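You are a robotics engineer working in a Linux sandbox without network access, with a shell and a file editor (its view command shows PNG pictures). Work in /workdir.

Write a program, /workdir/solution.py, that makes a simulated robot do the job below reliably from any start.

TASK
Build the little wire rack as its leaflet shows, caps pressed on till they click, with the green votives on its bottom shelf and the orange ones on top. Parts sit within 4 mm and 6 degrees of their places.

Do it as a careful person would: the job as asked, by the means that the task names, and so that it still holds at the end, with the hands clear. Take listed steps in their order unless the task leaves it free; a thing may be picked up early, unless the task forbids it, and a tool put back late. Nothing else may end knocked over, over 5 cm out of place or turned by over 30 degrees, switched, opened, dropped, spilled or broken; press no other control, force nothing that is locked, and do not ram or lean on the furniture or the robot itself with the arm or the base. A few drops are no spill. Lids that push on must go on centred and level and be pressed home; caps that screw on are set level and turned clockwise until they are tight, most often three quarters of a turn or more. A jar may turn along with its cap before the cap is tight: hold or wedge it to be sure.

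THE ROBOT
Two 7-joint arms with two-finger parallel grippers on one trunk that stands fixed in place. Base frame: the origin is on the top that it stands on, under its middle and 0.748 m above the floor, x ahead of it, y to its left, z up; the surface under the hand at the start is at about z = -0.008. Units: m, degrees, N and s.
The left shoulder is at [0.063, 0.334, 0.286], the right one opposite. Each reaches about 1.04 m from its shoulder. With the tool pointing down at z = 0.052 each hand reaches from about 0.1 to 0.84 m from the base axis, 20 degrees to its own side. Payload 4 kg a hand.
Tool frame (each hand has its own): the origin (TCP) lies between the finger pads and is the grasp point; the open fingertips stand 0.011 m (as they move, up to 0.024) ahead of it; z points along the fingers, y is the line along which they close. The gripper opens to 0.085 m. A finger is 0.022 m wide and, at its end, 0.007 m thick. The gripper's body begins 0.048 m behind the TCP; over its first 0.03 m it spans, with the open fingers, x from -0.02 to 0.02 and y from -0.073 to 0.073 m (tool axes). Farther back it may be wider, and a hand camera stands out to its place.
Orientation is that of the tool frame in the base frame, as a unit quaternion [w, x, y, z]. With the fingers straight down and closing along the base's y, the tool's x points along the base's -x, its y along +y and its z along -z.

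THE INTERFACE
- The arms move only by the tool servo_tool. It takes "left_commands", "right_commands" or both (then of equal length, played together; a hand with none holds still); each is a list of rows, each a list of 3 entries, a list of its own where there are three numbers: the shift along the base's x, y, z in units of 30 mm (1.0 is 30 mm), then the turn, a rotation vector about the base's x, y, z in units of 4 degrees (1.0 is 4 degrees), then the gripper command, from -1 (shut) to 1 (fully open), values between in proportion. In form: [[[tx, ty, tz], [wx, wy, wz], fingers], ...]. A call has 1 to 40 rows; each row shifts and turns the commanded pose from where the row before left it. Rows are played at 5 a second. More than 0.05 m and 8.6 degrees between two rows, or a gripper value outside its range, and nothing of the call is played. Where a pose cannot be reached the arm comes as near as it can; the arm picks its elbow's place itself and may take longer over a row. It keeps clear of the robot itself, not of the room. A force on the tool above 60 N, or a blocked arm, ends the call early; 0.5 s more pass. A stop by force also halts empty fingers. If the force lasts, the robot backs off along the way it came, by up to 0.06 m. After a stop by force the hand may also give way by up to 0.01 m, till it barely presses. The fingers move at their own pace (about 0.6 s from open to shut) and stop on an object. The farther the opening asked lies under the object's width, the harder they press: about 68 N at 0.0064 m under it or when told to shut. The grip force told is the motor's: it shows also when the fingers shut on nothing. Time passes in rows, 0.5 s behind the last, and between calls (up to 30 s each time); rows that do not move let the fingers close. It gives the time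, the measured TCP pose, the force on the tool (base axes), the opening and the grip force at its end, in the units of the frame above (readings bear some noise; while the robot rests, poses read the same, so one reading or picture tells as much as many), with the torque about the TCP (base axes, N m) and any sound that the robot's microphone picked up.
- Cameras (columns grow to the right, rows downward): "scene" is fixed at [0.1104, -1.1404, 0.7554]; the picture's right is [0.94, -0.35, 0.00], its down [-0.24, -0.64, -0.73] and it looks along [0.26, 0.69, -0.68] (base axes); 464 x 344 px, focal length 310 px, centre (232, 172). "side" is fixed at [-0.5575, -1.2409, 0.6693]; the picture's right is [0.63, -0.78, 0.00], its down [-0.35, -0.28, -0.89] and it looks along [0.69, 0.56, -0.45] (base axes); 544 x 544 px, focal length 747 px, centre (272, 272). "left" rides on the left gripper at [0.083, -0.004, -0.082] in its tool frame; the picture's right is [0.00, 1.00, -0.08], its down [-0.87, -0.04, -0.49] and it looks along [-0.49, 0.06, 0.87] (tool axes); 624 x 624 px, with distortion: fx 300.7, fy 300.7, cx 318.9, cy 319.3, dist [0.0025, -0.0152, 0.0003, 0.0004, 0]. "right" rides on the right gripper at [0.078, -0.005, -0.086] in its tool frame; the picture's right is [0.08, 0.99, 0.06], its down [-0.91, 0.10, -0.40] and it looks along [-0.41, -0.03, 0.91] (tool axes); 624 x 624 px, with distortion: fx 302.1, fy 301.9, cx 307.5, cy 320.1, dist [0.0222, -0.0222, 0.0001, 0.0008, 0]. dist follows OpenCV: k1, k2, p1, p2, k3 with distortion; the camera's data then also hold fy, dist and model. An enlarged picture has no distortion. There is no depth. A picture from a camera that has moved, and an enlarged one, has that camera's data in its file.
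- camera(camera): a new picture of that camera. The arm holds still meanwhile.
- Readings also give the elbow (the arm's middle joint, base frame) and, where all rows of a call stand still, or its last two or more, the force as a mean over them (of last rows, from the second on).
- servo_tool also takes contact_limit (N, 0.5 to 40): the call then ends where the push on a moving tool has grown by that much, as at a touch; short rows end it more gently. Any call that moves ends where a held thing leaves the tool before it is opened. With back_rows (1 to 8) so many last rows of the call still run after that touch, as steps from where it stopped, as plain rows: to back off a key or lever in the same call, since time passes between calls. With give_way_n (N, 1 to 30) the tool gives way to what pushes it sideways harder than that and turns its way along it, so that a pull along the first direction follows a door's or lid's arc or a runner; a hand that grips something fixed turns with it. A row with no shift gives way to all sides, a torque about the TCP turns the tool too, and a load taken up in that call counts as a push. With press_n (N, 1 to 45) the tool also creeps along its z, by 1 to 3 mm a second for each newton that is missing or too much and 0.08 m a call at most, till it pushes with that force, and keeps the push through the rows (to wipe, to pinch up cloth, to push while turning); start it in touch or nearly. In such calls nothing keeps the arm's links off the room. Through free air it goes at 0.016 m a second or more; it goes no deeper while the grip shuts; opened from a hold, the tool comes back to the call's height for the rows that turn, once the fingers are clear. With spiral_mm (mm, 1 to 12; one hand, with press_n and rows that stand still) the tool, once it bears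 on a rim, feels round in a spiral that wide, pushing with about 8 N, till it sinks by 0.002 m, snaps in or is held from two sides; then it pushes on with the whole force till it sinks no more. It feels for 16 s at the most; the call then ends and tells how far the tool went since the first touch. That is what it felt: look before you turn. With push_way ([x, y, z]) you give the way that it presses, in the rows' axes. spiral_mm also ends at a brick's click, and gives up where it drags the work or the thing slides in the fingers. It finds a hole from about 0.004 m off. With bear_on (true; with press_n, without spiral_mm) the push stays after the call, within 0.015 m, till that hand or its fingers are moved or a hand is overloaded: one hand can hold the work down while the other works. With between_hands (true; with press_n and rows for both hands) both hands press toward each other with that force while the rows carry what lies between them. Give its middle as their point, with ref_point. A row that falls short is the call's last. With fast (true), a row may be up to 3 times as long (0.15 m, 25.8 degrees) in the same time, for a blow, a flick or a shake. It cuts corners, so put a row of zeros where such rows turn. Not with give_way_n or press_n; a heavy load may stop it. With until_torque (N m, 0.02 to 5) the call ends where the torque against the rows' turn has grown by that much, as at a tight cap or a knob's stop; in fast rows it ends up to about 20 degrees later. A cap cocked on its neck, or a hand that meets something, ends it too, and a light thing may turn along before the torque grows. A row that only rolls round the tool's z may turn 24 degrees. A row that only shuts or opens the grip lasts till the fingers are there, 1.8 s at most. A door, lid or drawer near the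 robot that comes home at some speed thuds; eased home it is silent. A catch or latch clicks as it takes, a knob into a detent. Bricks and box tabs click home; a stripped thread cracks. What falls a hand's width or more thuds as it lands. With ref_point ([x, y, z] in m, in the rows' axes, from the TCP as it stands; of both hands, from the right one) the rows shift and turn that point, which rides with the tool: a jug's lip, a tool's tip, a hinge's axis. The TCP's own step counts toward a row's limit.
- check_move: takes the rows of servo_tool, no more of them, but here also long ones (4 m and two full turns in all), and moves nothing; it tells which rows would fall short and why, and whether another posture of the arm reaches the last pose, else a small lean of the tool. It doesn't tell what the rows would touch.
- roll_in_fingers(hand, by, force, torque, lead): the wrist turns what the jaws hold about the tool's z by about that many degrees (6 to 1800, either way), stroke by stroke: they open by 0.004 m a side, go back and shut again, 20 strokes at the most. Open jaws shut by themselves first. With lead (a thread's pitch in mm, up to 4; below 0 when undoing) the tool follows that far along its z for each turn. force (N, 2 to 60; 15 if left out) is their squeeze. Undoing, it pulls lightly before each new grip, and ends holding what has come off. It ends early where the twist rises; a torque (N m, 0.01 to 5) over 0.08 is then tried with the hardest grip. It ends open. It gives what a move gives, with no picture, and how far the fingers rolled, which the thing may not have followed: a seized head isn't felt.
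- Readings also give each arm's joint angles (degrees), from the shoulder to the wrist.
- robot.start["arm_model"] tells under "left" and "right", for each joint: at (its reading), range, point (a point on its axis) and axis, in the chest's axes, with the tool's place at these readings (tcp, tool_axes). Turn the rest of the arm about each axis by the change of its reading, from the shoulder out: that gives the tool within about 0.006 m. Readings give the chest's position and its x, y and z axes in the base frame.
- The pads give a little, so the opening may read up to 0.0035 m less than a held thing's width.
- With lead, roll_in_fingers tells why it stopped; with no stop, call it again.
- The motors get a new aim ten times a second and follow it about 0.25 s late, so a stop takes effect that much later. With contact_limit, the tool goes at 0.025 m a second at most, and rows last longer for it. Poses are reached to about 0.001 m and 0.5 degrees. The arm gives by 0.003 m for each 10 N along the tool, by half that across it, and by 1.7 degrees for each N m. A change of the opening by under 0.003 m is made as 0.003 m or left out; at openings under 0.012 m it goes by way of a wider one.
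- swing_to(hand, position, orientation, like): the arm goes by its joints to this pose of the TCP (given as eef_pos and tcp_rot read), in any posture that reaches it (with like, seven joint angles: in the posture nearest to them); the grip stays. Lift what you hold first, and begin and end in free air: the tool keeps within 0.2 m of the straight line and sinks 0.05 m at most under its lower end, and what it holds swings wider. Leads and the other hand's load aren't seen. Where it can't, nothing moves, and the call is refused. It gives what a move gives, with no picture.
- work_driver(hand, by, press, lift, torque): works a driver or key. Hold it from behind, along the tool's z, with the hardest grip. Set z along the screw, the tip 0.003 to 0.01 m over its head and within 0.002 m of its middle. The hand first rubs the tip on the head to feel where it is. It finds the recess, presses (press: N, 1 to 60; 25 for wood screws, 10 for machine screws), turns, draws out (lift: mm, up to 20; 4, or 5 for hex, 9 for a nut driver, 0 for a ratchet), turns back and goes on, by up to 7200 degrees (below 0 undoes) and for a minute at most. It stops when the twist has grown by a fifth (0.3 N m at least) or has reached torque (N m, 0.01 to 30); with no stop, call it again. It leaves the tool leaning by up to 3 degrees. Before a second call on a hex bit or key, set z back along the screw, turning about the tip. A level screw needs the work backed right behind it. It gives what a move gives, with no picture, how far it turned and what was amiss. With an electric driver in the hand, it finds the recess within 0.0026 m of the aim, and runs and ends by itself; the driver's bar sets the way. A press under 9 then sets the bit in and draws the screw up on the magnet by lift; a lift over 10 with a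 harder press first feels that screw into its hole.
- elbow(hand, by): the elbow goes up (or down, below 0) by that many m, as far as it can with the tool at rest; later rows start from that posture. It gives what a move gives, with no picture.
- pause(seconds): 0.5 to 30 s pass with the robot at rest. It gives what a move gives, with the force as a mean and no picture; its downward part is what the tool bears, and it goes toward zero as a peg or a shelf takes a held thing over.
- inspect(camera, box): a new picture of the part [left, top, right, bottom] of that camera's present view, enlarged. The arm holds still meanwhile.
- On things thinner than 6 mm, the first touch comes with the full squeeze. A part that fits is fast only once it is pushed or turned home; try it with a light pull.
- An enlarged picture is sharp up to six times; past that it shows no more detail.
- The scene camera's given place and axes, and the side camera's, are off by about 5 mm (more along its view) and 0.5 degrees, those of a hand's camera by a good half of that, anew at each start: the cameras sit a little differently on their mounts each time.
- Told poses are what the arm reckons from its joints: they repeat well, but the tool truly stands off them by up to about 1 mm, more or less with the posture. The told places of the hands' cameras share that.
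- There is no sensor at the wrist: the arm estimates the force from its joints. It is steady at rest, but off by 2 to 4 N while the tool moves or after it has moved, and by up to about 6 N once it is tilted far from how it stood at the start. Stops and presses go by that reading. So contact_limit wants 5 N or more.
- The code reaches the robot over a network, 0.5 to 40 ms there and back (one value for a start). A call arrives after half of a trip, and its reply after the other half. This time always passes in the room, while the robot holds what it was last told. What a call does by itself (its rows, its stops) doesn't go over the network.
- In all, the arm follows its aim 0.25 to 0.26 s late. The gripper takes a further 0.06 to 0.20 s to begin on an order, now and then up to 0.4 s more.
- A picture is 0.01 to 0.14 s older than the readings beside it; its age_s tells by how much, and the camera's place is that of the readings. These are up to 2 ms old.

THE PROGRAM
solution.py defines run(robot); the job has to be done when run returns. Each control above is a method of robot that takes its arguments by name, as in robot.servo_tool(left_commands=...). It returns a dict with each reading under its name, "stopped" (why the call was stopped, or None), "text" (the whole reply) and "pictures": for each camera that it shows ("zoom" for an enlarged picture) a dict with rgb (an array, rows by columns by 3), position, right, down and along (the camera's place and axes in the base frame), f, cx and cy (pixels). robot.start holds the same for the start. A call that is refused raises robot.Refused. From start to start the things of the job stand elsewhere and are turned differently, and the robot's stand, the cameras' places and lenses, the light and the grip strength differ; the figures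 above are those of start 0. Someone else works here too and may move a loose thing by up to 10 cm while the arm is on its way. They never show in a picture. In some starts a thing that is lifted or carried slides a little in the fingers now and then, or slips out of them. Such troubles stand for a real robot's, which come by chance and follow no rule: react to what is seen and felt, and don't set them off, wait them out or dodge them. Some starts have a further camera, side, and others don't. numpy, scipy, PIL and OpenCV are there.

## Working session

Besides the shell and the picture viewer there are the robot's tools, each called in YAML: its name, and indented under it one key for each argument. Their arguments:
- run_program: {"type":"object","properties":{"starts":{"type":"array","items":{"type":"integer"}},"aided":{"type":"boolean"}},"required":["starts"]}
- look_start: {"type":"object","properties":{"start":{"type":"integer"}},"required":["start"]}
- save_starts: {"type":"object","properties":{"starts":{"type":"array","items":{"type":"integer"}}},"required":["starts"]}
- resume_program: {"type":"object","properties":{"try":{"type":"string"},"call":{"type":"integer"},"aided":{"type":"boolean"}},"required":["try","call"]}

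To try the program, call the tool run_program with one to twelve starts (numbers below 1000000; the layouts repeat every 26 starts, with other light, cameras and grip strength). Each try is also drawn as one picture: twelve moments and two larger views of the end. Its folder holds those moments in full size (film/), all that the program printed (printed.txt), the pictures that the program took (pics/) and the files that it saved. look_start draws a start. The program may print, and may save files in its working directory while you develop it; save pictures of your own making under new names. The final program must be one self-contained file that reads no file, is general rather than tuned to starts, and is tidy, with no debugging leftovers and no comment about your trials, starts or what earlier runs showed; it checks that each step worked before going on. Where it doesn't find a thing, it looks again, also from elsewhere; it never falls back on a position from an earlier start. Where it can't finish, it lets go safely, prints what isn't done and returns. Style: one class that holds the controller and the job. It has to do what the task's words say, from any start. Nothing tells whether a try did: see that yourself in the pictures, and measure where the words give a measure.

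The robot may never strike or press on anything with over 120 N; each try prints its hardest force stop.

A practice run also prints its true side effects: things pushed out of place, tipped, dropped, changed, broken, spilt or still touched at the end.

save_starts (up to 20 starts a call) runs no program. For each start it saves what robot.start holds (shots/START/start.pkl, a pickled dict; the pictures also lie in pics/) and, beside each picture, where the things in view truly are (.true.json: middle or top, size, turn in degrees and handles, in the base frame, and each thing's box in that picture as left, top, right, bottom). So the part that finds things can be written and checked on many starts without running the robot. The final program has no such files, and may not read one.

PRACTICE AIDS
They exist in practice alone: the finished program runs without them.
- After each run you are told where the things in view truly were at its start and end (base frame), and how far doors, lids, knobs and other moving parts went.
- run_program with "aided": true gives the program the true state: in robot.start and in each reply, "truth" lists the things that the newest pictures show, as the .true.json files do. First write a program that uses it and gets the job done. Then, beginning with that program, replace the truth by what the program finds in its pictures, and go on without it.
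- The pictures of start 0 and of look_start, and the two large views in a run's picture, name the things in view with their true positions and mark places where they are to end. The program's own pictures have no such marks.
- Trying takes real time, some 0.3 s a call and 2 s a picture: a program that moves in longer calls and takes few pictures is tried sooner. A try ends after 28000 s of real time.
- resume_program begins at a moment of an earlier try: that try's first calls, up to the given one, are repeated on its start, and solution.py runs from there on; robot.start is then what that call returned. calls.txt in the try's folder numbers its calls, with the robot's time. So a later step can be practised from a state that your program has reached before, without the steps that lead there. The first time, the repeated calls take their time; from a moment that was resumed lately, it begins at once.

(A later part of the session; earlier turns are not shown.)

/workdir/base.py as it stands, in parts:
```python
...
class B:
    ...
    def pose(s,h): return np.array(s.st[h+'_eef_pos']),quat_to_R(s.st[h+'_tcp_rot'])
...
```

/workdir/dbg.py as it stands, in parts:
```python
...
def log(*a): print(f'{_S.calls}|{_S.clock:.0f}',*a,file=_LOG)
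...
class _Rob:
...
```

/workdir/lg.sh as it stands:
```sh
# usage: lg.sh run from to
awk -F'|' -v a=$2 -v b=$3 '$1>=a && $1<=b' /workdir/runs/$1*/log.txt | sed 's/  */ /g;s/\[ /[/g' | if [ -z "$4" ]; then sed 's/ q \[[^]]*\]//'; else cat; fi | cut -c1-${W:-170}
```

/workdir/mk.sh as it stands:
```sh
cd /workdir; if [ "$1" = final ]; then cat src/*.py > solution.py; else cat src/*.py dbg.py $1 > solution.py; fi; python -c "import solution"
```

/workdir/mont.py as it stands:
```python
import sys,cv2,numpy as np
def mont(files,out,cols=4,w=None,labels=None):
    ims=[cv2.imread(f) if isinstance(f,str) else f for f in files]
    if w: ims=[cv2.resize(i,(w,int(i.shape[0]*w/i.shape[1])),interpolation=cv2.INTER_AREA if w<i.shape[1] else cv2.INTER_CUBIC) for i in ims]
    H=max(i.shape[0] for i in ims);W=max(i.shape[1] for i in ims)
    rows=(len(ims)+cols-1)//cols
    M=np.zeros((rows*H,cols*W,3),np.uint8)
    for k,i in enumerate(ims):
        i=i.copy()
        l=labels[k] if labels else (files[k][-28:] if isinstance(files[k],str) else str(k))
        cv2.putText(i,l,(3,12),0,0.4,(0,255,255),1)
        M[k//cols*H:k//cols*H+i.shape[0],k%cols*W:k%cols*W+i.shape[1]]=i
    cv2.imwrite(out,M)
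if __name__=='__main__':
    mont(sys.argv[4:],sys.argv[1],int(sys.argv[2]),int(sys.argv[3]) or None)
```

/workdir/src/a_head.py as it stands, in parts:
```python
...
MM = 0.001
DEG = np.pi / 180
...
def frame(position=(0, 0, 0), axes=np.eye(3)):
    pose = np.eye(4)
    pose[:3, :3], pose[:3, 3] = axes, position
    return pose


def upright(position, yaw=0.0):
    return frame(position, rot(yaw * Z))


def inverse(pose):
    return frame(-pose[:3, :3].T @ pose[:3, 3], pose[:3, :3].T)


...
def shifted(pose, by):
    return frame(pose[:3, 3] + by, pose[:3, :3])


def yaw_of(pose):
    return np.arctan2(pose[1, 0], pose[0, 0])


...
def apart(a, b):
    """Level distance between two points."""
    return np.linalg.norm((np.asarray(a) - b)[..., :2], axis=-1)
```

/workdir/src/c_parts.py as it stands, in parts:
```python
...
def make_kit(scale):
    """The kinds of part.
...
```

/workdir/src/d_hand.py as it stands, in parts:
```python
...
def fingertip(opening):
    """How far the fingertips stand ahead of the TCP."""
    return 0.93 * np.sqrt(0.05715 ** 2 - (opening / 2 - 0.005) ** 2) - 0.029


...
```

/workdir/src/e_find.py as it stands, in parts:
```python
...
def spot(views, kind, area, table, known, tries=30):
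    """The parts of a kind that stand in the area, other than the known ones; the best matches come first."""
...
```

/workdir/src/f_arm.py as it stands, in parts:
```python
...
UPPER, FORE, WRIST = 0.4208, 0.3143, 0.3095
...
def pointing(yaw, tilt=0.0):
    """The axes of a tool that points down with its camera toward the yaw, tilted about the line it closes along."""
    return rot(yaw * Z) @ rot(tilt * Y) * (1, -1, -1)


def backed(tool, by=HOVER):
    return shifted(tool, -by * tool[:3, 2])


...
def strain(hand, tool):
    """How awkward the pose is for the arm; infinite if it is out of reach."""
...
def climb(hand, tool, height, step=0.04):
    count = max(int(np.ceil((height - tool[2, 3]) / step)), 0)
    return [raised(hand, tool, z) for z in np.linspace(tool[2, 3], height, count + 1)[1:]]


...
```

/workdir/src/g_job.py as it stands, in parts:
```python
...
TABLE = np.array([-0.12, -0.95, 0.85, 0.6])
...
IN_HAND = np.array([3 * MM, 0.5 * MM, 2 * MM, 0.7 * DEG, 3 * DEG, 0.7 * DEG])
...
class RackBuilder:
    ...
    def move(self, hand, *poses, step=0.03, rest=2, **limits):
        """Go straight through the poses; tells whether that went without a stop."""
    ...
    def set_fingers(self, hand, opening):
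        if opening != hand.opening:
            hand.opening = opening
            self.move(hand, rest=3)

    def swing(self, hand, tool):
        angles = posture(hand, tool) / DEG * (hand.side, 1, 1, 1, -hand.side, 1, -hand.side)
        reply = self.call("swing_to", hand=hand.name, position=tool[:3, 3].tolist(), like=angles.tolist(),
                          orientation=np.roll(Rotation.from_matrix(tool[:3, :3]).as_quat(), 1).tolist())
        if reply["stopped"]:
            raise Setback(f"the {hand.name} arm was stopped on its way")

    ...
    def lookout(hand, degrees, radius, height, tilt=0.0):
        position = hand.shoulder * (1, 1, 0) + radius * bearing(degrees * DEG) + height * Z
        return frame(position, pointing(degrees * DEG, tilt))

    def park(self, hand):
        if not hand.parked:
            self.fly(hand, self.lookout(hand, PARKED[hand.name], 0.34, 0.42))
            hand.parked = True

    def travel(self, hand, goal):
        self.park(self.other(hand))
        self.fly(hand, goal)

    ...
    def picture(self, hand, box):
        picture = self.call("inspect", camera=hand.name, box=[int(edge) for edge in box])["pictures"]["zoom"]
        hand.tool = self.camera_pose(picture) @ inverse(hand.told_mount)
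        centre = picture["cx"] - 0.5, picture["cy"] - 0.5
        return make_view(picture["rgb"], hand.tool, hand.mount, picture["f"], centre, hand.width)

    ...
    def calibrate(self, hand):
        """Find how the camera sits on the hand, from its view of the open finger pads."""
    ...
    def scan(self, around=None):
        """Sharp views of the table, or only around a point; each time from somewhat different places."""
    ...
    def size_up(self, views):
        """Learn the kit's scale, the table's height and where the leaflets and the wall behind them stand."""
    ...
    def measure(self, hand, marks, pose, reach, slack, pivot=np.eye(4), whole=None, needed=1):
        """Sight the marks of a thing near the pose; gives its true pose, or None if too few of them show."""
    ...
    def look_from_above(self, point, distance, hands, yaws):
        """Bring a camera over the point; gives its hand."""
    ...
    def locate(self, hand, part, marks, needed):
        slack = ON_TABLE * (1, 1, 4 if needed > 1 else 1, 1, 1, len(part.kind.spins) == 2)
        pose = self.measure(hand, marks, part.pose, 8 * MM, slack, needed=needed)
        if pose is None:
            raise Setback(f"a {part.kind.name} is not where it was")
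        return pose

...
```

View /workdir/v/m.png

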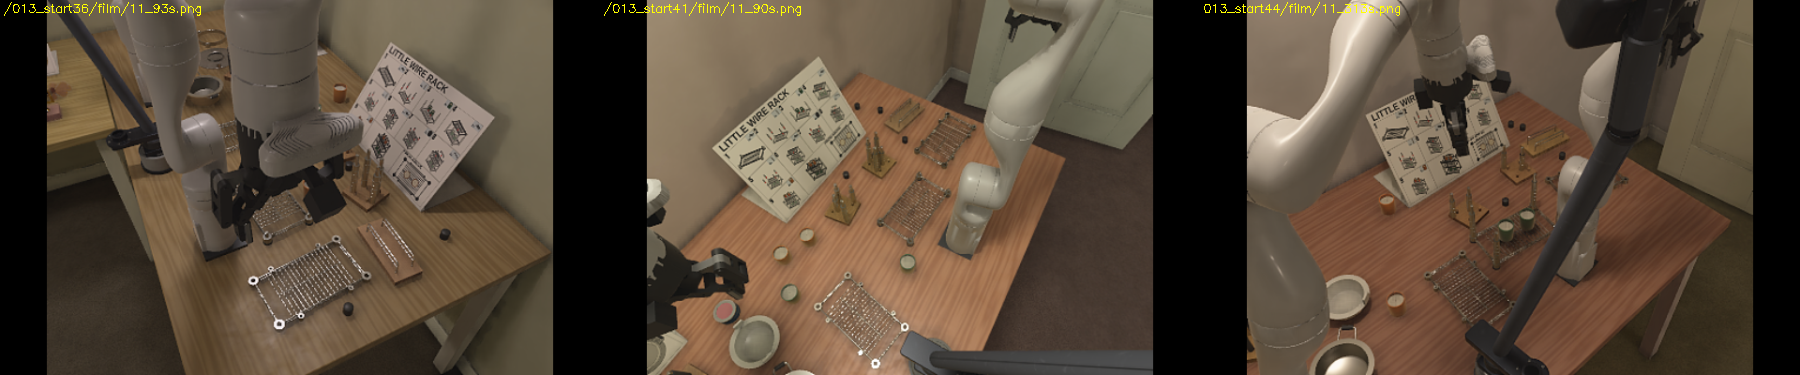

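```bash
cd /workdir && grep -h SURVEY runs/013_start*/log.txt | cut -c1-32 | tr '\n' ';'; cat > t2.py <<'E'

def run(robot):
  try:
    s=RackBuilder(_Rob(robot));R,L=s.hands
    for h in s.hands: s.move(h,*climb(h,h.tool,0.42))
    for reach in (.70,.71,.72,.725,.73):
        s.swing(L,s.lookout(L,10,.36,.45))
        T=s.lookout(L,-25,np.sqrt(reach**2-(.48+WRIST-.2857)**2),.48)
        try: s.swing(L,T);log('reach ok',reach)
        except Setback as e: log(reach,e)
    s.park(L);s.calibrate(R)
    truth=[t for t in robot.start['truth'] if t['name']=='small wire shelf']
    t=min(truth,key=lambda t:abs(apart(t['centre'],R.shoulder)-.4))
    views=s.scan(np.array(t['centre']));s.size_up(views);log(s.scale,s.table)
    kind=s.kit['shelf'];part=spot(views,kind,TABLE,s.table,[])[0];k=s.scale*MM
    s.look_from_above(part.pose[:3,3],.16,[R],yaw_of(part.pose)+np.array([90,270])*DEG)
    part.pose=s.locate(R,part,kind.marks,3)
    for wire in (15,35):
        width=(2*wire+1.6)*k;opening=(2*wire+10)*k-6.6*MM
        G=[part.pose@frame((0,0,13.2*k-4*MM+fingertip(width)),pointing(y*DEG)) for y in (90,270)]
        tool=min(G,key=lambda T:strain(R,T));R.opening=opening
        s.move(R,backed(tool,.02),step=.008);s.move(R,backed(tool,.008));log('goal',tool[:3,3]/MM,width/MM,opening/MM)
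        s.picture(R,(0,200,624,624))
        s.move(R,backed(tool,-.004),step=.001,contact_limit=6);s.picture(R,(0,200,624,624))
        s.set_fingers(R,0.0);hold=inverse(R.tool)@part.pose
        s.move(R,shifted(R.tool,.04*Z),step=.006)
        for i in range(2):
            s.measure(R,kind.held,R.tool@hold,6*MM,IN_HAND*(1,3,1,5,1,3),inverse(hold),kind.whole)
            T=R.tool;s.move(R,shifted(T,.1*Z),T,step=.045)
        s.picture(R,(0,0,624,624))
        s.move(R,backed(tool,-.004),step=.002,contact_limit=6);s.set_fingers(R,opening);s.move(R,backed(tool,.1),step=.005)
        part.pose=s.locate(R,part,kind.marks,2)
  except Exception: log(_tb.format_exc())
E
sh mk.sh t2.py
```

```text
108|67 SURVEY 1.0259 -6.5 [('fo';108|69 SURVEY 1.001 -5.7 [('fo',;108|67 SURVEY 0.9887 -10.0 [('fo;108|68 SURVEY 1.0521 -6.1 [('fo';108|67 SURVEY 0.978 -0.3 [('fo',;108|69 SURVEY 0.9572 -3.4 [('fo';107|69 SURVEY 1.0764 -9.5 [('fo';527|667 SURVEY 1.0764 -9.5 [('vo;108|68 SURVEY 1.0307 -8.5 [('fo';107|69 SURVEY 1.0396 -2.1 [('fo';108|67 SURVEY 0.9518 -0.6 [('fo';108|70 SURVEY 1.0083 -8.6 [('fo';291|349 SURVEY 1.0083 -8.6 [('sh;108|66 SURVEY 0.9323 -3.5 [('fo';
```

run_program:
  starts: [42,39]
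  aided: true

```text
start 42: the program ran to its end; ended at 89 s after 81 calls; force stops 0; side effects: none; picture: runs/014_start42/film.png
truly, at the start (base frame, m): footed wire shelf middle [0.293, -0.43, 0.009], turned -93.0 degrees; long post middle [0.462, -0.533, 0.066], turned -88.0 degrees; long post middle [0.415, -0.354, 0.066], turned -53.0 degrees; long post middle [0.445, -0.31, 0.066], turned -116.0 degrees; long post middle [0.416, -0.523, 0.066], turned 19.0 degrees; small wire shelf middle [0.228, -0.115, -0.002], turned -78.0 degrees; short post middle [0.466, -0.33, 0.052], turned -40.0 degrees; short post middle [0.443, -0.483, 0.052], turned 171.0 degrees; short post middle [0.469, -0.5, 0.052], turned 43.0 degrees; short post middle [0.407, -0.317, 0.052], turned -12.0 degrees; small wire shelf middle [0.059, -0.627, -0.002], turned -5.0 degrees; guard rail middle [0.401, -0.69, 0.018], turned 72.0 degrees; guard rail middle [0.362, -0.678, 0.018], turned 72.0 degrees; green votive middle [0.374, -0.236, 0.017], turned -63.0 degrees; green votive middle [0.453, -0.175, 0.017], turned 103.0 degrees; orange votive middle [0.473, -0.027, 0.017], turned -132.0 degrees
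truly, at the end (base frame, m): footed wire shelf middle [0.293, -0.43, 0.009], turned -93.0 degrees; long post middle [0.462, -0.533, 0.066], turned -88.0 degrees; long post middle [0.415, -0.354, 0.066], turned -53.0 degrees; long post middle [0.445, -0.31, 0.066], turned -116.0 degrees; long post middle [0.416, -0.523, 0.066], turned 19.0 degrees; small wire shelf middle [0.228, -0.115, -0.002], turned -78.0 degrees; short post middle [0.466, -0.33, 0.052], turned -40.0 degrees; short post middle [0.443, -0.483, 0.052], turned 171.0 degrees; short post middle [0.469, -0.5, 0.052], turned 43.0 degrees; short post middle [0.407, -0.317, 0.052], turned -12.0 degrees; small wire shelf middle [0.073, -0.629, -0.002], turned -5.0 degrees; guard rail middle [0.401, -0.69, 0.018], turned 72.0 degrees; guard rail middle [0.362, -0.678, 0.018], turned 72.0 degrees; green votive middle [0.374, -0.236, 0.017], turned -63.0 degrees; green votive middle [0.453, -0.175, 0.017], turned 103.0 degrees; orange votive middle [0.473, -0.027, 0.017], turned -132.0 degrees

start 39: the program ran to its end; ended at 107 s after 92 calls; force stops 0; side effects: none; picture: runs/014_start39/film.png
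truly, at the start (base frame, m): footed wire shelf middle [0.209, -0.026, 0.016], turned 84.0 degrees; long post middle [0.449, 0.067, 0.076], turned -129.0 degrees; long post middle [0.446, 0.017, 0.076], turned 51.0 degrees; long post middle [0.359, -0.179, 0.076], turned -56.0 degrees; long post middle [0.361, -0.228, 0.076], turned 98.0 degrees; small wire shelf middle [0.245, 0.208, 0.006], turned 171.0 degrees; short post middle [0.473, 0.085, 0.061], turned -68.0 degrees; short post middle [0.397, -0.165, 0.061], turned -6.0 degrees; short post middle [0.418, -0.209, 0.061], turned -110.0 degrees; short post middle [0.472, 0.043, 0.061], turned 55.0 degrees; small wire shelf middle [0.195, -0.304, 0.006], turned -94.0 degrees; guard rail middle [0.511, -0.311, 0.026], turned 83.0 degrees; guard rail middle [0.47, -0.306, 0.026], turned 83.0 degrees; green votive middle [0.475, 0.266, 0.024], turned -129.0 degrees; green votive middle [0.436, -0.082, 0.024], turned -155.0 degrees; orange votive middle [0.562, 0.26, 0.024], turned 12.0 degrees
truly, at the end (base frame, m): footed wire shelf middle [0.209, -0.026, 0.016], turned 84.0 degrees; long post middle [0.449, 0.067, 0.076], turned -129.0 degrees; long post middle [0.446, 0.017, 0.076], turned 51.0 degrees; long post middle [0.359, -0.179, 0.076], turned -56.0 degrees; long post middle [0.361, -0.228, 0.076], turned 98.0 degrees; small wire shelf middle [0.218, 0.214, 0.006], turned 171.0 degrees; short post middle [0.473, 0.085, 0.061], turned -68.0 degrees; short post middle [0.397, -0.165, 0.061], turned -6.0 degrees; short post middle [0.418, -0.209, 0.061], turned -110.0 degrees; short post middle [0.472, 0.043, 0.061], turned 55.0 degrees; small wire shelf middle [0.195, -0.304, 0.006], turned -94.0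 degrees; guard rail middle [0.511, -0.311, 0.026], turned 83.0 degrees; guard rail middle [0.47, -0.306, 0.026], turned 83.0 degrees; green votive middle [0.475, 0.266, 0.024], turned -129.0 degrees; green votive middle [0.436, -0.082, 0.024], turned -155.0 degrees; orange votive middle [0.562, 0.26, 0.024], turned 12.0 degrees
```

```bash
cd /workdir && grep -E "reach|refused" runs/014_start42/log.txt; for s in 42 39; do sed -n '/M locate/,$p' runs/014_start$s/log.txt | sed 's/  */ /g;s/ q \[[^]]*\]//' | cut -c1-150 | head -40; done; python mont.py v/m.png 3 600 $(ls runs/014_start42/pics/*.png | tail -24 | head -3)
```

```text
4|14 reach ok 0.7
6|19 reach ok 0.71
8|25 reach ok 0.72
10|27 0.725 the robot refused a move: it found no way there; nothing moved
12|28 0.73 the robot refused a move: it found no way there; nothing moved
54|61 M locate #1 [-0.0 -0.1 -0.0 0.0 0.0 0.0] 79/0.1/0 71/0.0/0 77/0.0/0 80/0.1/0
55|65 servo r [ 59.9 -627.1 43.8] F [0.0 0.3 0.4] w 33.6 0.1 
56|66 servo r [ 58.6 -627.4 32.3] F [ 0.1 -0.4 0.1] w 33.6 0.0 
56|66 goal [ 59.4 -627.3 24.0] 31.84217201371178 33.706546852799725
58|68 servo r [ 58.9 -627.5 28.9] F [-1.2 0.2 1.2] w 33.6 0.1 * {'stopped': 'touch', 'stopped in row 7 (right hand)': "the force on the tool changed b
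60|70 servo r [ 59.1 -627.7 29.4] F [-0.9 -0.8 2.0] w 0.0 11.4 
61|72 servo r [ 59.3 -627.4 68.2] F [-0.3 0.3 -1.1] w 0.0 17.1 
66|72 M run #5 NONE 16 3 13 20 32
67|74 servo r [ 58.9 -627.3 68.5] F [-0.5 -0.4 1.6] w 0.0 17.0 
72|74 M run #10 NONE 17 4 15 19 33
73|77 servo r [ 59.3 -627.4 68.6] F [-0.4 0.7 0.4] w 0.0 17.5 
75|82 servo r [ 59.0 -627.5 29.5] F [ 0.5 -0.4 1.2] w 0.0 13.2 * {'stopped': 'touch', 'stopped in row 23 (right hand)': "the force on the tool changed
76|84 servo r [ 59.0 -627.6 29.4] F [ 0.3 -0.4 0.7] w 33.9 0.1 
77|88 servo r [ 59.2 -627.1 124.4] F [-0.3 -0.4 -2.6] w 33.9 0.0 
81|88 M locate #15 NONE 21 8 13 17
81|88 Traceback (most recent call last):
 File "solution.py", line 1510, in run
 part.pose=s.locate(R,part,kind.marks,2)
 ~~~~~~~~^^^^^^^^^^^^^^^^^^^^^
 File "solution.py", line 1237, in locate
 raise Setback(f"a {part.kind.name} is not where it was")
<run_path>.Setback: a shelf is not where it was

63|79 M locate #1 [-0.2 -1.2 0.9 0.0 0.0 0.1] 84/0.0/0 68/0.0/0 62/0.0/0 59/0.0/0
64|83 servo r [245.4 208.8 50.3] F [-0.8 0.9 -1.4] w 35.2 0.2 
65|84 servo r [244.2 208.1 39.3] F [-1.1 0.8 -2.2] w 35.2 0.1 
65|84 goal [245.0 207.9 30.7] 32.88558534048943 35.0273232158094
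67|86 servo r [244.9 208.3 35.5] F [-0.9 1.2 -0.6] w 35.5 0.3 * {'stopped': 'touch', 'stopped in row 8 (right hand)': "the force on the tool changed b
69|88 servo r [245.0 208.7 36.3] F [-0.4 0.6 0.0] w 0.0 55.4 
70|90 servo r [244.6 208.2 75.1] F [-3.2 1.6 -0.6] w 0.0 55.2 
76|90 M run #5 NONE 2 7 4 3 26 21
77|93 servo r [244.5 207.7 75.3] F [-1.2 1.3 0.2] w 0.0 54.7 
83|93 M run #11 NONE 3 9 4 2 26 29
84|95 servo r [244.8 207.9 75.8] F [-3.0 1.8 -0.2] w 0.0 55.5 
86|100 servo r [244.9 207.9 36.4] F [ 0.1 -0.2 0.9] w 0.0 55.5 * {'stopped': 'touch', 'stopped in row 22 (right hand)': "the force on the tool changed
87|102 servo r [244.9 207.9 36.4] F [-1.6 -0.9 -1.5] w 34.8 0.1 
88|106 servo r [245.1 208.1 131.5] F [-2.5 2.3 -0.3] w 34.8 0.0 
92|106 M locate #17 NONE 2 16 10 7
92|106 Traceback (most recent call last):
 File "solution.py", line 1510, in run
 part.pose=s.locate(R,part,kind.marks,2)
 ~~~~~~~~^^^^^^^^^^^^^^^^^^^^^
 File "solution.py", line 1237, in locate
 raise Setback(f"a {part.kind.name} is not where it was")
<run_path>.Setback: a shelf is not where it was
```

```bash
cd /workdir
cat > t2.py <<'E'

def run(robot):
  try:
    s=RackBuilder(_Rob(robot));R,L=s.hands
    for h in s.hands: s.move(h,*climb(h,h.tool,0.42))
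    s.park(L);s.calibrate(R)
    truth=[t for t in robot.start['truth'] if t['name']=='small wire shelf']
    t=min(truth,key=lambda t:abs(apart(t['centre'],R.shoulder)-.4))
    s.scale,s.table={42:(1.0083,-.0086),39:(1.0396,-.0021),44:(.9323,-.0035)}[int(_os.getcwd().split('start')[-1])];s.kit=make_kit(s.scale)
    kind=s.kit['shelf'];part=Record(kind=kind,pose=upright((*t['centre'][:2],s.table),t['yaw']*DEG));k=s.scale*MM
    s.look_from_above(part.pose[:3,3],.16,[R],yaw_of(part.pose)+np.array([90,270])*DEG)
    part.pose=s.locate(R,part,kind.marks,3)
    for rep in range(2):
        inner=11*MM+2.12*k;width=10*k+inner;opening=width+3.5*MM;off=(inner-10*k)/2/2**.5
        G=[part.pose@frame((a*(105*k-off),b*(56*k-off),.6*MM+fingertip(width)),pointing(np.arctan2(-b,a))) for a in(1,-1) for b in (1,-1)]
        tool=min(G,key=lambda T:strain(R,T));R.opening=opening
        s.travel(R,backed(tool))
        s.move(R,backed(tool,.03),step=.008);s.move(R,backed(tool,.018));log('goal',tool[:3,3]/MM,width/MM,opening/MM)
        s.move(R,tool,step=.002,contact_limit=8);s.picture(R,(150,250,450,550))
        s.set_fingers(R,0.0);hold=inverse(R.tool)@part.pose
        s.move(R,shifted(R.tool,.04*Z),step=.006)
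        for i in range(2):
            s.measure(R,kind.held,R.tool@hold,8*MM,IN_HAND*(1,3,1,5,1,3),inverse(hold),kind.whole)
            T=R.tool;s.move(R,shifted(T,.1*Z),T,step=.045)
        cv2.imwrite(f'h{rep}.png',s.picture(R,(0,0,624,624)).rgb[...,::-1])
        s.move(R,tool,step=.004,contact_limit=6);s.set_fingers(R,opening);s.move(R,backed(tool,.1),step=.005)
        part.pose=s.locate(R,part,kind.marks,2)
  except Exception: log(_tb.format_exc())
E
sh mk.sh t2.py
```

```text
(no output)
```

run_program:
  starts: [42,44]
  aided: true

```text
start 42: the program ran to its end; ended at 83 s after 55 calls; force stops 0; side effects: none; picture: runs/015_start42/film.png
truly, at the start (base frame, m): footed wire shelf middle [0.293, -0.43, 0.009], turned -93.0 degrees; long post middle [0.462, -0.533, 0.066], turned -88.0 degrees; long post middle [0.415, -0.354, 0.066], turned -53.0 degrees; long post middle [0.445, -0.31, 0.066], turned -116.0 degrees; long post middle [0.416, -0.523, 0.066], turned 19.0 degrees; small wire shelf middle [0.228, -0.115, -0.002], turned -78.0 degrees; short post middle [0.466, -0.33, 0.052], turned -40.0 degrees; short post middle [0.443, -0.483, 0.052], turned 171.0 degrees; short post middle [0.469, -0.5, 0.052], turned 43.0 degrees; short post middle [0.407, -0.317, 0.052], turned -12.0 degrees; small wire shelf middle [0.059, -0.627, -0.002], turned -5.0 degrees; guard rail middle [0.401, -0.69, 0.018], turned 72.0 degrees; guard rail middle [0.362, -0.678, 0.018], turned 72.0 degrees; green votive middle [0.374, -0.236, 0.017], turned -63.0 degrees; green votive middle [0.453, -0.175, 0.017], turned 103.0 degrees; orange votive middle [0.473, -0.027, 0.017], turned -132.0 degrees
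truly, at the end (base frame, m): footed wire shelf middle [0.293, -0.43, 0.009], turned -93.0 degrees; long post middle [0.462, -0.533, 0.066], turned -88.0 degrees; long post middle [0.415, -0.354, 0.066], turned -53.0 degrees; long post middle [0.445, -0.31, 0.066], turned -116.0 degrees; long post middle [0.416, -0.523, 0.066], turned 19.0 degrees; small wire shelf middle [0.228, -0.115, -0.002], turned -78.0 degrees; short post middle [0.466, -0.33, 0.052], turned -40.0 degrees; short post middle [0.443, -0.483, 0.052], turned 171.0 degrees; short post middle [0.469, -0.5, 0.052], turned 43.0 degrees; short post middle [0.407, -0.317, 0.052], turned -12.0 degrees; small wire shelf middle [0.055, -0.625, -0.002], turned -4.0 degrees; guard rail middle [0.401, -0.69, 0.018], turned 72.0 degrees; guard rail middle [0.362, -0.678, 0.018], turned 72.0 degrees; green votive middle [0.374, -0.236, 0.017], turned -63.0 degrees; green votive middle [0.453, -0.175, 0.017], turned 103.0 degrees; orange votive middle [0.473, -0.027, 0.017], turned -132.0 degrees

start 44: the program ran to its end; ended at 80 s after 61 calls; force stops 0; side effects: none; picture: runs/015_start44/film.png
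truly, at the start (base frame, m): footed wire shelf middle [0.225, -0.308, 0.012], turned -102.0 degrees; long post middle [0.358, -0.255, 0.065], turned -177.0 degrees; long post middle [0.381, -0.534, 0.065], turned 39.0 degrees; long post middle [0.344, -0.49, 0.065], turned -101.0 degrees; long post middle [0.357, -0.314, 0.065], turned -4.0 degrees; small wire shelf middle [0.191, -0.104, 0.002], turned -8.0 degrees; short post middle [0.37, -0.287, 0.052], turned 167.0 degrees; short post middle [0.387, -0.242, 0.052], turned 178.0 degrees; short post middle [0.415, -0.478, 0.052], turned -55.0 degrees; short post middle [0.371, -0.506, 0.052], turned 44.0 degrees; small wire shelf middle [0.206, -0.604, 0.002], turned 70.0 degrees; guard rail middle [0.42, -0.661, 0.02], turned 78.0 degrees; guard rail middle [0.384, -0.653, 0.02], turned 78.0 degrees; green votive middle [0.398, -0.399, 0.019], turned 53.0 degrees; green votive middle [0.409, 0.006, 0.019], turned 14.0 degrees; orange votive middle [0.278, 0.042, 0.019], turned -84.0 degrees
truly, at the end (base frame, m): footed wire shelf middle [0.225, -0.308, 0.012], turned -102.0 degrees; long post middle [0.358, -0.255, 0.065], turned -177.0 degrees; long post middle [0.381, -0.534, 0.065], turned 39.0 degrees; long post middle [0.344, -0.49, 0.065], turned -101.0 degrees; long post middle [0.357, -0.314, 0.065], turned -4.0 degrees; small wire shelf middle [0.191, -0.104, 0.002], turned -8.0 degrees; short post middle [0.37, -0.287, 0.052], turned 167.0 degrees; short post middle [0.387, -0.242, 0.052], turned 178.0 degrees; short post middle [0.415, -0.478, 0.052], turned -55.0 degrees; short post middle [0.371, -0.506, 0.052], turned 44.0 degrees; small wire shelf middle [0.204, -0.606, 0.002], turned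 70.0 degrees; guard rail middle [0.42, -0.661, 0.02], turned 78.0 degrees; guard rail middle [0.384, -0.653, 0.02], turned 78.0 degrees; green votive middle [0.398, -0.399, 0.019], turned 53.0 degrees; green votive middle [0.409, 0.006, 0.019], turned 14.0 degrees; orange votive middle [0.278, 0.042, 0.019], turned -84.0 degrees
```

```bash
cd /workdir && for s in 42 44; do sed -n '/M locate/,$p' runs/015_start$s/log.txt | grep -v swing | sed 's/  */ /g;s/ q \[[^]]*\]//' | cut -c1-130 | head -34; done; python mont.py v/m.png 2 700 runs/015_start42/h0.png runs/015_start44/h0.png
```

```text
13|23 M locate #1 [ 0.3 -0.3 0.2 0.0 0.0 0.0] 79/0.0/0 72/0.0/0 77/0.0/0 81/0.0/0
14|24 servo r [ 62.0 -596.5 199.8] F [ 0.0 0.4 -1.7] w 26.2 0.1 
16|33 servo r [ 158.6 -692.0 75.9] F [-0.4 1.0 1.3] w 26.2 0.0 
17|35 servo r [ 159.0 -691.2 46.1] F [ 1.1 -0.4 2.4] w 26.2 0.0 
18|36 servo r [ 158.6 -691.9 33.9] F [0.1 1.0 1.0] w 26.2 0.1 
18|36 goal [ 158.9 -691.6 15.9] 23.220596 26.720595999999997
19|39 servo r [ 158.4 -691.8 15.9] F [-0.3 -0.5 1.1] w 26.2 0.0 
21|40 servo r [ 158.4 -691.8 16.0] F [-0.2 0.0 1.0] w 23.1 20.6 
22|42 servo r [ 159.4 -692.1 55.9] F [-0.8 -0.1 -3.3] w 23.1 20.7 
24|42 M run #5 [-0.1 -0.1 -1.0 0.2 -0.7 -0.1] 73/0.0/1 65/0.0/-0
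25|45 servo r [ 158.9 -691.7 55.8] F [-1.2 0.6 -2.6] w 23.1 21.1 
27|45 M run #7 [ 0.0 -0.2 -1.5 0.3 -1.0 -0.1] 66/0.1/1 59/0.0/-0
28|47 servo r [ 159.3 -692.0 55.4] F [-1.2 0.4 -2.6] w 23.1 20.7 
30|50 servo r [ 159.1 -691.7 17.0] F [-0.5 0.5 -3.7] w 23.1 20.8 
31|51 servo r [ 158.8 -691.7 16.3] F [-0.3 -0.1 -1.7] w 26.9 0.1 
32|56 servo r [ 159.0 -691.6 116.6] F [-1.5 1.4 -1.6] w 27.3 0.0 
35|56 M locate #9 [-1.6 -0.2 -0.2 0.0 0.0 0.4] 89/0.1/0 80/0.0/0 81/0.1/0
36|58 servo r [ 159.2 -691.4 201.0] F [-1.3 2.0 0.3] w 26.9 0.1 
38|61 servo r [ 157.3 -690.8 76.0] F [-0.7 -0.5 0.5] w 26.9 0.0 
39|62 servo r [ 157.9 -691.2 45.6] F [0.2 0.0 1.2] w 26.9 0.0 
40|64 servo r [ 157.8 -690.4 34.0] F [ 0.3 1.6 -0.2] w 26.9 0.0 
40|64 goal [ 157.7 -691.0 15.8] 23.220596 26.720595999999997
41|67 servo r [ 157.7 -691.4 16.5] F [ 0.0 -0.7 0.8] w 26.9 0.0 
43|68 servo r [ 157.7 -691.5 16.6] F [ 0.1 -0.7 2.0] w 23.1 21.2 
44|70 servo r [ 157.6 -692.2 56.4] F [-1.2 -0.4 -1.1] w 0.0 16.3 * {'stopped': 'stopped in row 9 (right hand): the held thing left
45|70 M run #12 NONE 15
46|72 servo r [ 157.4 -692.5 56.0] F [0.3 2.1 1.1] w 0.0 16.6 
47|72 M run #13 NONE 12
48|75 servo r [ 157.5 -691.9 56.3] F [-3.0 -0.8 -0.5] w 0.0 16.9 
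50|77 servo r [ 157.3 -691.4 29.5] F [-0.2 -0.4 1.2] w 0.0 17.0 * {'stopped': 'touch', 'stopped in row 9 (right hand)': "the force
51|79 servo r [ 157.3 -691.4 29.4] F [ 0.0 -0.4 0.8] w 26.9 0.1 
52|83 servo r [ 157.9 -691.2 115.6] F [-0.3 -0.3 -1.5] w 26.9 0.0 
55|83 M locate #14 [-2.6 1.9 0.1 0.0 0.0 1.0] 89/0.0/0 82/0.0/0 82/0.0/0
13|23 M locate #1 [-0.3 0.7 -0.4 0.0 0.0 -0.0] 75/0.0/1 67/0.1/1 78/0.1/0 87/0.0/1
14|24 servo r [ 178.1 -593.7 200.8] F [ 0.0 -1.3 -1.0] w 25.9 0.1 
16|29 servo r [ 124.8 -677.2 80.4] F [-0.1 0.7 0.0] w 25.9 0.0 
17|31 servo r [ 124.5 -677.3 50.4] F [ 0.9 -1.2 0.6] w 25.9 0.2 
18|32 servo r [ 124.0 -677.2 38.2] F [0.6 0.7 0.0] w 25.9 0.0 
18|32 goal [ 124.3 -677.4 20.5] 22.299476 25.799476
19|34 servo r [ 123.8 -677.5 20.3] F [-0.5 0.7 -0.4] w 25.9 0.0 
21|36 servo r [ 123.9 -677.6 20.3] F [-0.4 0.9 -0.3] w 21.9 79.4 
22|38 servo r [ 124.0 -677.7 60.6] F [ 1.3 -0.7 -2.2] w 21.9 78.6 
25|38 M run #5 [-0.4 0.2 -0.3 -0.0 -0.1 -0.0] 83/0.0/-0 90/0.0/0 97/0.0/0
26|41 servo r [ 123.7 -677.5 60.5] F [-0.7 0.6 -2.7] w 21.9 78.6 
29|41 M run #8 [-0.5 0.0 -0.2 -0.2 -0.2 -0.1] 83/0.0/0 89/0.0/-0 97/0.0/0
30|43 servo r [ 123.6 -677.3 60.2] F [ 0.1 1.2 -1.6] w 21.9 78.5 
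32|46 servo r [ 124.3 -677.5 20.4] F [ 3.6 0.3 -2.2] w 21.9 78.3 
33|47 servo r [ 125.0 -677.8 20.4] F [ 0.4 -1.0 -1.9] w 26.5 0.1 
34|52 servo r [ 125.2 -677.7 121.4] F [ 1.4 0.9 -1.2] w 26.5 0.0 
37|52 M locate #11 [-0.5 0.2 -0.5 0.0 0.0 0.4] 90/0.0/1 88/0.0/1 78/0.0/0
38|54 servo r [ 125.2 -677.3 200.6] F [ 1.6 -1.1 0.5] w 26.5 0.2 
40|57 servo r [ 124.2 -678.5 79.9] F [-0.5 1.7 0.5] w 26.5 0.1 
41|58 servo r [ 124.4 -677.8 50.2] F [ 1.1 -1.0 0.9] w 26.5 0.0 
42|60 servo r [ 124.9 -678.3 37.8] F [ 1.6 -0.2 -0.7] w 26.5 0.1 
42|60 goal [ 124.4 -678.3 20.1] 22.299476 25.799476
43|62 servo r [ 124.4 -678.2 20.1] F [0.6 2.1 0.4] w 26.5 0.1 
45|64 servo r [ 124.6 -678.3 20.2] F [ 1.3 -0.6 -1.8] w 21.9 78.5 
46|66 servo r [ 124.1 -678.7 60.0] F [ 0.6 1.8 -2.2] w 21.9 78.6 
49|66 M run #14 [-0.3 0.1 0.2 0.1 -0.1 -0.1] 81/0.0/0 89/0.0/0 97/0.0/0
50|68 servo r [ 124.4 -678.3 59.9] F [-0.2 -1.2 -1.9] w 21.9 78.7 
53|68 M run #17 [-0.3 0.1 0.2 0.0 -0.1 -0.1] 82/0.0/-0 89/0.0/0 97/0.0/0
54|71 servo r [ 124.5 -678.2 59.5] F [ 1.6 0.7 -0.8] w 21.9 78.2 
56|74 servo r [ 123.9 -678.8 20.9] F [ 1.3 -0.2 -1.3] w 21.9 78.5 
57|75 servo r [ 123.9 -678.9 21.0] F [ 0.9 1.4 -0.3] w 26.5 0.0 
58|80 servo r [ 124.2 -678.7 120.4] F [ 0.0 -0.1 -1.2] w 26.5 0.0 
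61|80 M locate #20 [-1.4 0.5 0.4 0.0 0.0 -0.2] 90/0.0/1 88/0.0/0 79/0.0/0
```

View /workdir/v/m.png

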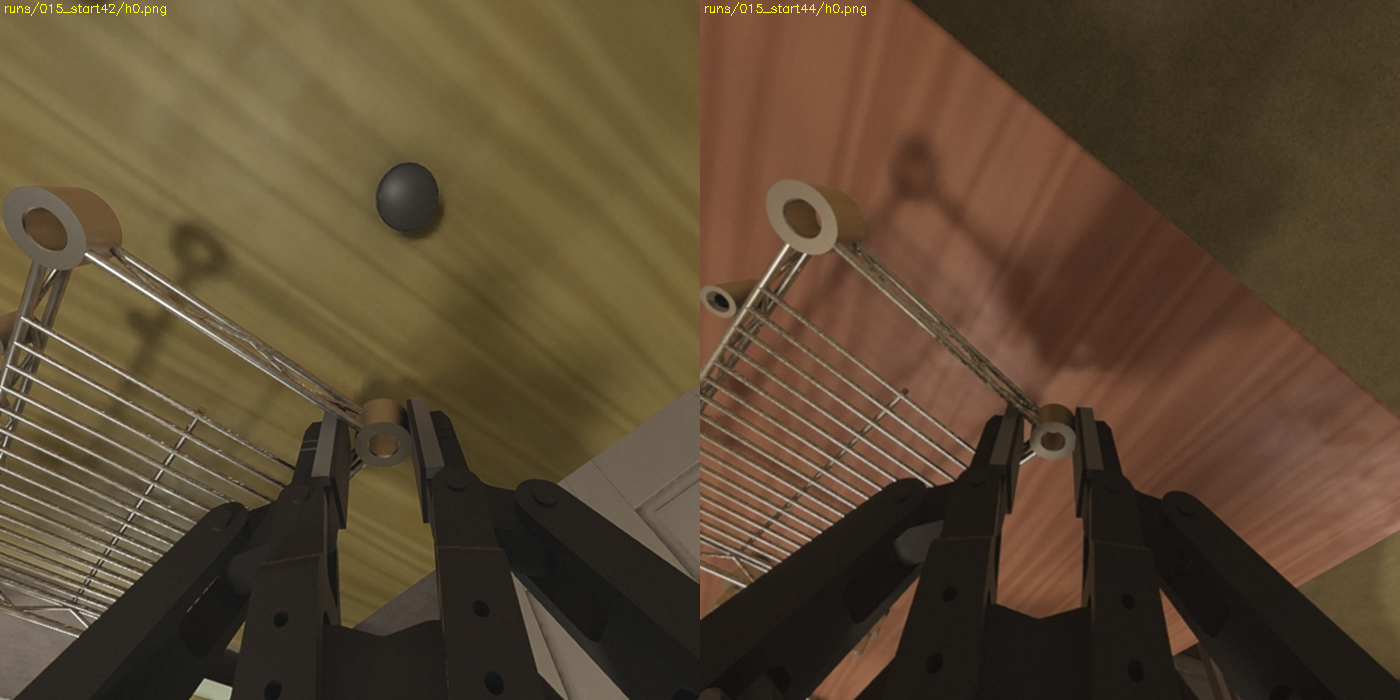

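```bash
cd /workdir && python - <<'E'
s=open('t2.py').read()
s=s.replace("for rep in range(2):","for rep,tip in enumerate((1.5,1.5,.5,2.5,0,3.5,1.5,5)):").replace(".6*MM+fingertip","tip*MM+fingertip").replace("44:(.9323,-.0035)","44:(.9323,-.0035),26:(1.0259,-.0065)")
s=s.replace("s.travel(R,backed(tool))","(s.move if rep else s.travel)(R,backed(tool))").replace("for i in range(2):","for i in range(2 if R.width>.01 else 0):").replace("log('goal',","log('goal',tip,")
s=s.replace("s.move(R,shifted(R.tool,.04*Z),step=.006)","[s.move(R,shifted(R.tool,d*Z),step=.006) for d in (.01,.03)]").replace("s.move(R,tool,step=.004,contact_limit=6);","R.width>.01 and s.move(R,tool,step=.004,contact_limit=6);")
open('t2.py','w').write(s)
E
sh mk.sh t2.py; W=200 sh lg.sh 013_start28 412 418
```

```text
413|512 M locate #84 [0.2 -0.5 0.4 0.0 0.0 0.0] 60/0.1/0 77/0.1/-0 64/0.1/0 83/0.0/-0 93/0.1/0 80/0.1/1
414|514 servo r [263.5 -21.6 55.6] F [-2.0 -1.6 1.5] w 16.0 0.1 
415|518 servo r [263.6 -20.7 14.8] F [1.1 -2.2 1.7] w 16.0 0.0 
416|519 servo r [263.6 -20.4 14.8] F [0.0 -2.6 1.6] w 3.5 69.1 
417|520 servo r [263.2 -20.1 45.3] F [-0.8 -1.9 1.1] w 0.0 58.8 * {'stopped': 'stopped in row 6 (right hand): the held thing left the tool; the commanded pose is now the measured one', 'stopped in row
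417|520 !! pick a shelf slipped out of the fingers
418|522 servo r [263.1 -20.1 45.2] F [-0.8 -1.8 0.8] w 16.0 0.1 
```

run_program:
  starts: [42]
  aided: true

```text
start 42: the program ran to its end; ended at 180 s after 134 calls; force stops 0; side effects: none; picture: runs/016_start42/film.png
truly, at the start (base frame, m): footed wire shelf middle [0.293, -0.43, 0.009], turned -93.0 degrees; long post middle [0.462, -0.533, 0.066], turned -88.0 degrees; long post middle [0.415, -0.354, 0.066], turned -53.0 degrees; long post middle [0.445, -0.31, 0.066], turned -116.0 degrees; long post middle [0.416, -0.523, 0.066], turned 19.0 degrees; small wire shelf middle [0.228, -0.115, -0.002], turned -78.0 degrees; short post middle [0.466, -0.33, 0.052], turned -40.0 degrees; short post middle [0.443, -0.483, 0.052], turned 171.0 degrees; short post middle [0.469, -0.5, 0.052], turned 43.0 degrees; short post middle [0.407, -0.317, 0.052], turned -12.0 degrees; small wire shelf middle [0.059, -0.627, -0.002], turned -5.0 degrees; guard rail middle [0.401, -0.69, 0.018], turned 72.0 degrees; guard rail middle [0.362, -0.678, 0.018], turned 72.0 degrees; green votive middle [0.374, -0.236, 0.017], turned -63.0 degrees; green votive middle [0.453, -0.175, 0.017], turned 103.0 degrees; orange votive middle [0.473, -0.027, 0.017], turned -132.0 degrees
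truly, at the end (base frame, m): footed wire shelf middle [0.293, -0.43, 0.009], turned -93.0 degrees; long post middle [0.462, -0.533, 0.066], turned -88.0 degrees; long post middle [0.415, -0.354, 0.066], turned -53.0 degrees; long post middle [0.445, -0.31, 0.066], turned -116.0 degrees; long post middle [0.416, -0.523, 0.066], turned 19.0 degrees; small wire shelf middle [0.228, -0.115, -0.002], turned -78.0 degrees; short post middle [0.466, -0.33, 0.052], turned -40.0 degrees; short post middle [0.443, -0.483, 0.052], turned 171.0 degrees; short post middle [0.469, -0.5, 0.052], turned 43.0 degrees; short post middle [0.407, -0.317, 0.052], turned -12.0 degrees; small wire shelf middle [0.003, -0.658, -0.002], turned -4.0 degrees; guard rail middle [0.401, -0.69, 0.018], turned 72.0 degrees; guard rail middle [0.362, -0.678, 0.018], turned 72.0 degrees; green votive middle [0.374, -0.236, 0.017], turned -63.0 degrees; green votive middle [0.453, -0.175, 0.017], turned 103.0 degrees; orange votive middle [0.473, -0.027, 0.017], turned -132.0 degrees
```

```bash
cd /workdir && sed -n '/M locate/,$p' runs/016_start42/log.txt | grep -E "goal|M run|w (2[0-4]|0|1[0-9])\.|Error|Setback" | sed 's/  */ /g;s/ q \[[^]]*\]//;s/ F \[[^]]*\]//;s/servo r \[ *[-0-9.]* [-0-9.]*/z/' | cut -c1-90 | sed 's/^[0-9]*|[0-9]*//' | tr '\n' ';' | sed 's/goal/\ngoal/g'
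```

```text
 
goal 1.5 [ 158.9 -691.6 16.8] 23.220596 26.720595999999997; z 16.9] w 23.1 20.6 ; z 26.7] w 23.1 21.0 ; z 56.5] w 23.1 21.1 ; M run #5 [ 0.8 1.3 -1.0 0.1 -0.6 -0.6] 76/0.0/0 65/0.0/0; z 56.9] w 23.1 20.7 ; M run #7 [ 0.6 1.3 -1.5 0.0 -0.8 -0.7] 72/0.0/1 64/0.0/-0; z 56.2] w 23.1 20.1 ; z 17.1] w 23.1 21.1 ; 
goal 1.5 [ 157.0 -690.8 16.9] 23.220596 26.720595999999997; z 16.8] w 23.1 20.4 ; z 26.3] w 23.1 21.1 ; z 56.5] w 23.1 20.8 ; M run #12 [-0.5 -0.7 -1.3 0.1 -0.6 0.3] 75/0.0/0 68/0.0/0; z 57.2] w 23.1 20.2 ; M run #14 [-0.5 -0.8 -1.2 0.2 -0.7 0.3] 72/0.0/1 62/0.0/-0; z 56.5] w 23.1 21.1 ; z 17.5] w 23.1 20.9 ; 
goal 0.5 [ 156.2 -690.1 15.7] 23.220596 26.720595999999997; z 16.4] w 23.1 20.1 ; z 25.8] w 23.1 20.8 ; z 56.3] w 23.1 20.9 ; M run #19 [-0.2 -0.8 -0.8 0.1 -0.5 0.2] 74/0.0/0 67/0.0/0; z 56.4] w 23.1 20.6 ; M run #21 [-0.2 -0.7 -0.9 0.2 -0.6 0.1] 70/0.0/1 62/0.0/-0; z 56.3] w 23.1 20.9 ; z 16.3] w 23.1 20.4 ; 
goal 2.5 [ 155.2 -688.7 18.0] 23.220596 26.720595999999997; z 17.8] w 23.1 20.9 ; z 28.5] w 23.1 20.4 ; z 58.3] w 23.1 20.5 ; M run #26 [ 0.2 -1.1 -1.5 0.0 -0.7 -0.0] 74/0.0/0 65/0.0/0; z 58.2] w 23.1 20.7 ; M run #28 [ 0.3 -1.1 -1.9 0.0 -0.9 0.0] 69/0.0/1 63/0.0/-0; z 58.4] w 23.1 20.8 ; z 18.3] w 23.1 21.3 ; 
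goal 0 [ 154.8 -688.3 15.2] 23.220596 26.720595999999997; z 15.5] w 23.1 20.6 ; z 25.3] w 23.1 20.7 ; z 55.6] w 23.1 20.9 ; M run #33 [-0.0 -0.6 -0.6 0.1 -0.4 -0.1] 77/0.0/0 72/0.0/0; z 55.3] w 23.1 20.9 ; M run #35 [ 0.3 -0.4 -1.1 -0.1 -0.7 -0.2] 76/0.1/1 68/0.0/0; z 54.8] w 23.1 21.3 ; z 17.0] w 23.1 21.3 * {'stopped': 'touch', 'stopped in row 11 (right hand)': "the ; 
goal 3.5 [ 153.0 -687.8 18.6] 23.220596 26.720595999999997; z 18.4] w 0.0 16.7 ; z 28.4] w 0.0 16.8 ; z 58.4] w 0.0 16.4 ; raise Setback(f"a {part.kind.name} is not where it was");<run_path>.Setback: a shelf is not where it was;
```

```bash
cd /workdir
cat > t3.py <<'E'

def run(robot):
    r=_Rob(robot);still=lambda n,f=-1:[[[0,0,0],[0,0,0],f]]*n
    a=r.servo_tool(right_commands=still(5),press_n=10,spiral_mm=2,push_way=[0,0,-1]);log(a['text'][:700])
    r.servo_tool(right_commands=still(3))
    o=31.2/42.5-1
    r.servo_tool(right_commands=still(3,o))
    a=r.servo_tool(right_commands=[[[0,0,.3],[0,0,0],o]]*3+still(3))
    R=Rotation.from_quat(np.roll(a['right_tcp_rot'],-1)).as_matrix();d=R[:,0]*np.sign(R[2,0])*.009*(1,1,0)/.03
    r.servo_tool(right_commands=[[d.tolist(),[0,0,0],-1]]+still(2))
    r.servo_tool(right_commands=[[[0,0,-.05],[0,0,0],-1]]*15,contact_limit=6)
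    r.inspect(camera='right',box=[200,300,420,520])
    a=r.servo_tool(right_commands=still(10),press_n=45,push_way=[0,0,-1]);log(a['text'][:500])
    r.inspect(camera='right',box=[200,300,420,520])
    r.servo_tool(right_commands=[[[0,0,.3],[0,0,0],-1]]*4)
E
sh mk.sh t3.py
```

```text
(no output)
```

resume_program:
  try: "013_start26"
  call: 539

```text
start 26: the program ran to its end; ended at 714 s after 10 calls; force stops 0; side effects: the hand isn't clear of rack cap0; picture: runs/017_start26/film.png
truly, at the start (base frame, m): footed wire shelf middle [0.325, -0.4, 0.01], turned -85.0 degrees; long post middle [0.447, -0.518, 0.069], turned 174.0 degrees; long post middle [0.493, -0.422, 0.069], turned -81.0 degrees; long post middle [0.454, -0.39, 0.069], turned 118.0 degrees; long post middle [0.516, -0.52, 0.069], turned -43.0 degrees; small wire shelf middle [0.275, -0.14, 0.0], turned -95.0 degrees; short post middle [0.492, -0.5, 0.055], turned 35.0 degrees; short post middle [0.495, -0.382, 0.055], turned 157.0 degrees; short post middle [0.462, -0.347, 0.055], turned 19.0 degrees; short post middle [0.458, -0.559, 0.055], turned -69.0 degrees; small wire shelf middle [0.121, -0.68, 0.0], turned -176.0 degrees; guard rail middle [0.542, -0.696, 0.019], turned 90.0 degrees; guard rail middle [0.501, -0.695, 0.019], turned 90.0 degrees; green votive middle [0.492, -0.092, 0.018], turned -81.0 degrees; green votive middle [0.481, -0.231, 0.018], turned -120.0 degrees; orange votive middle [0.401, -0.202, 0.018], turned -160.0 degrees
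truly, at the end (base frame, m): footed wire shelf middle [0.325, -0.4, 0.01], turned -85.0 degrees; long post middle [0.259, -0.297, 0.075], turned -151.0 degrees; long post middle [0.373, -0.288, 0.075], turned -61.0 degrees; long post middle [0.277, -0.512, 0.075], turned 93.0 degrees; long post middle [0.392, -0.502, 0.075], turned -53.0 degrees; small wire shelf middle [0.325, -0.399, 0.195], turned 95.0 degrees; short post middle [0.277, -0.512, 0.17], turned 9.0 degrees; short post middle [0.258, -0.297, 0.17], turned 176.0 degrees; short post middle [0.392, -0.502, 0.17], turned -6.0 degrees; short post middle [0.373, -0.288, 0.17], turned -36.0 degrees; small wire shelf middle [0.325, -0.4, 0.115], turned -85.0 degrees; guard rail middle [0.542, -0.696, 0.019], turned 90.0 degrees; guard rail middle [0.501, -0.695, 0.019], turned 90.0 degrees; green votive middle [0.328, -0.436, 0.039], turned -136.0 degrees; green votive middle [0.322, -0.363, 0.039], turned -145.0 degrees; orange votive middle [0.401, -0.202, 0.018], turned -160.0 degrees
```

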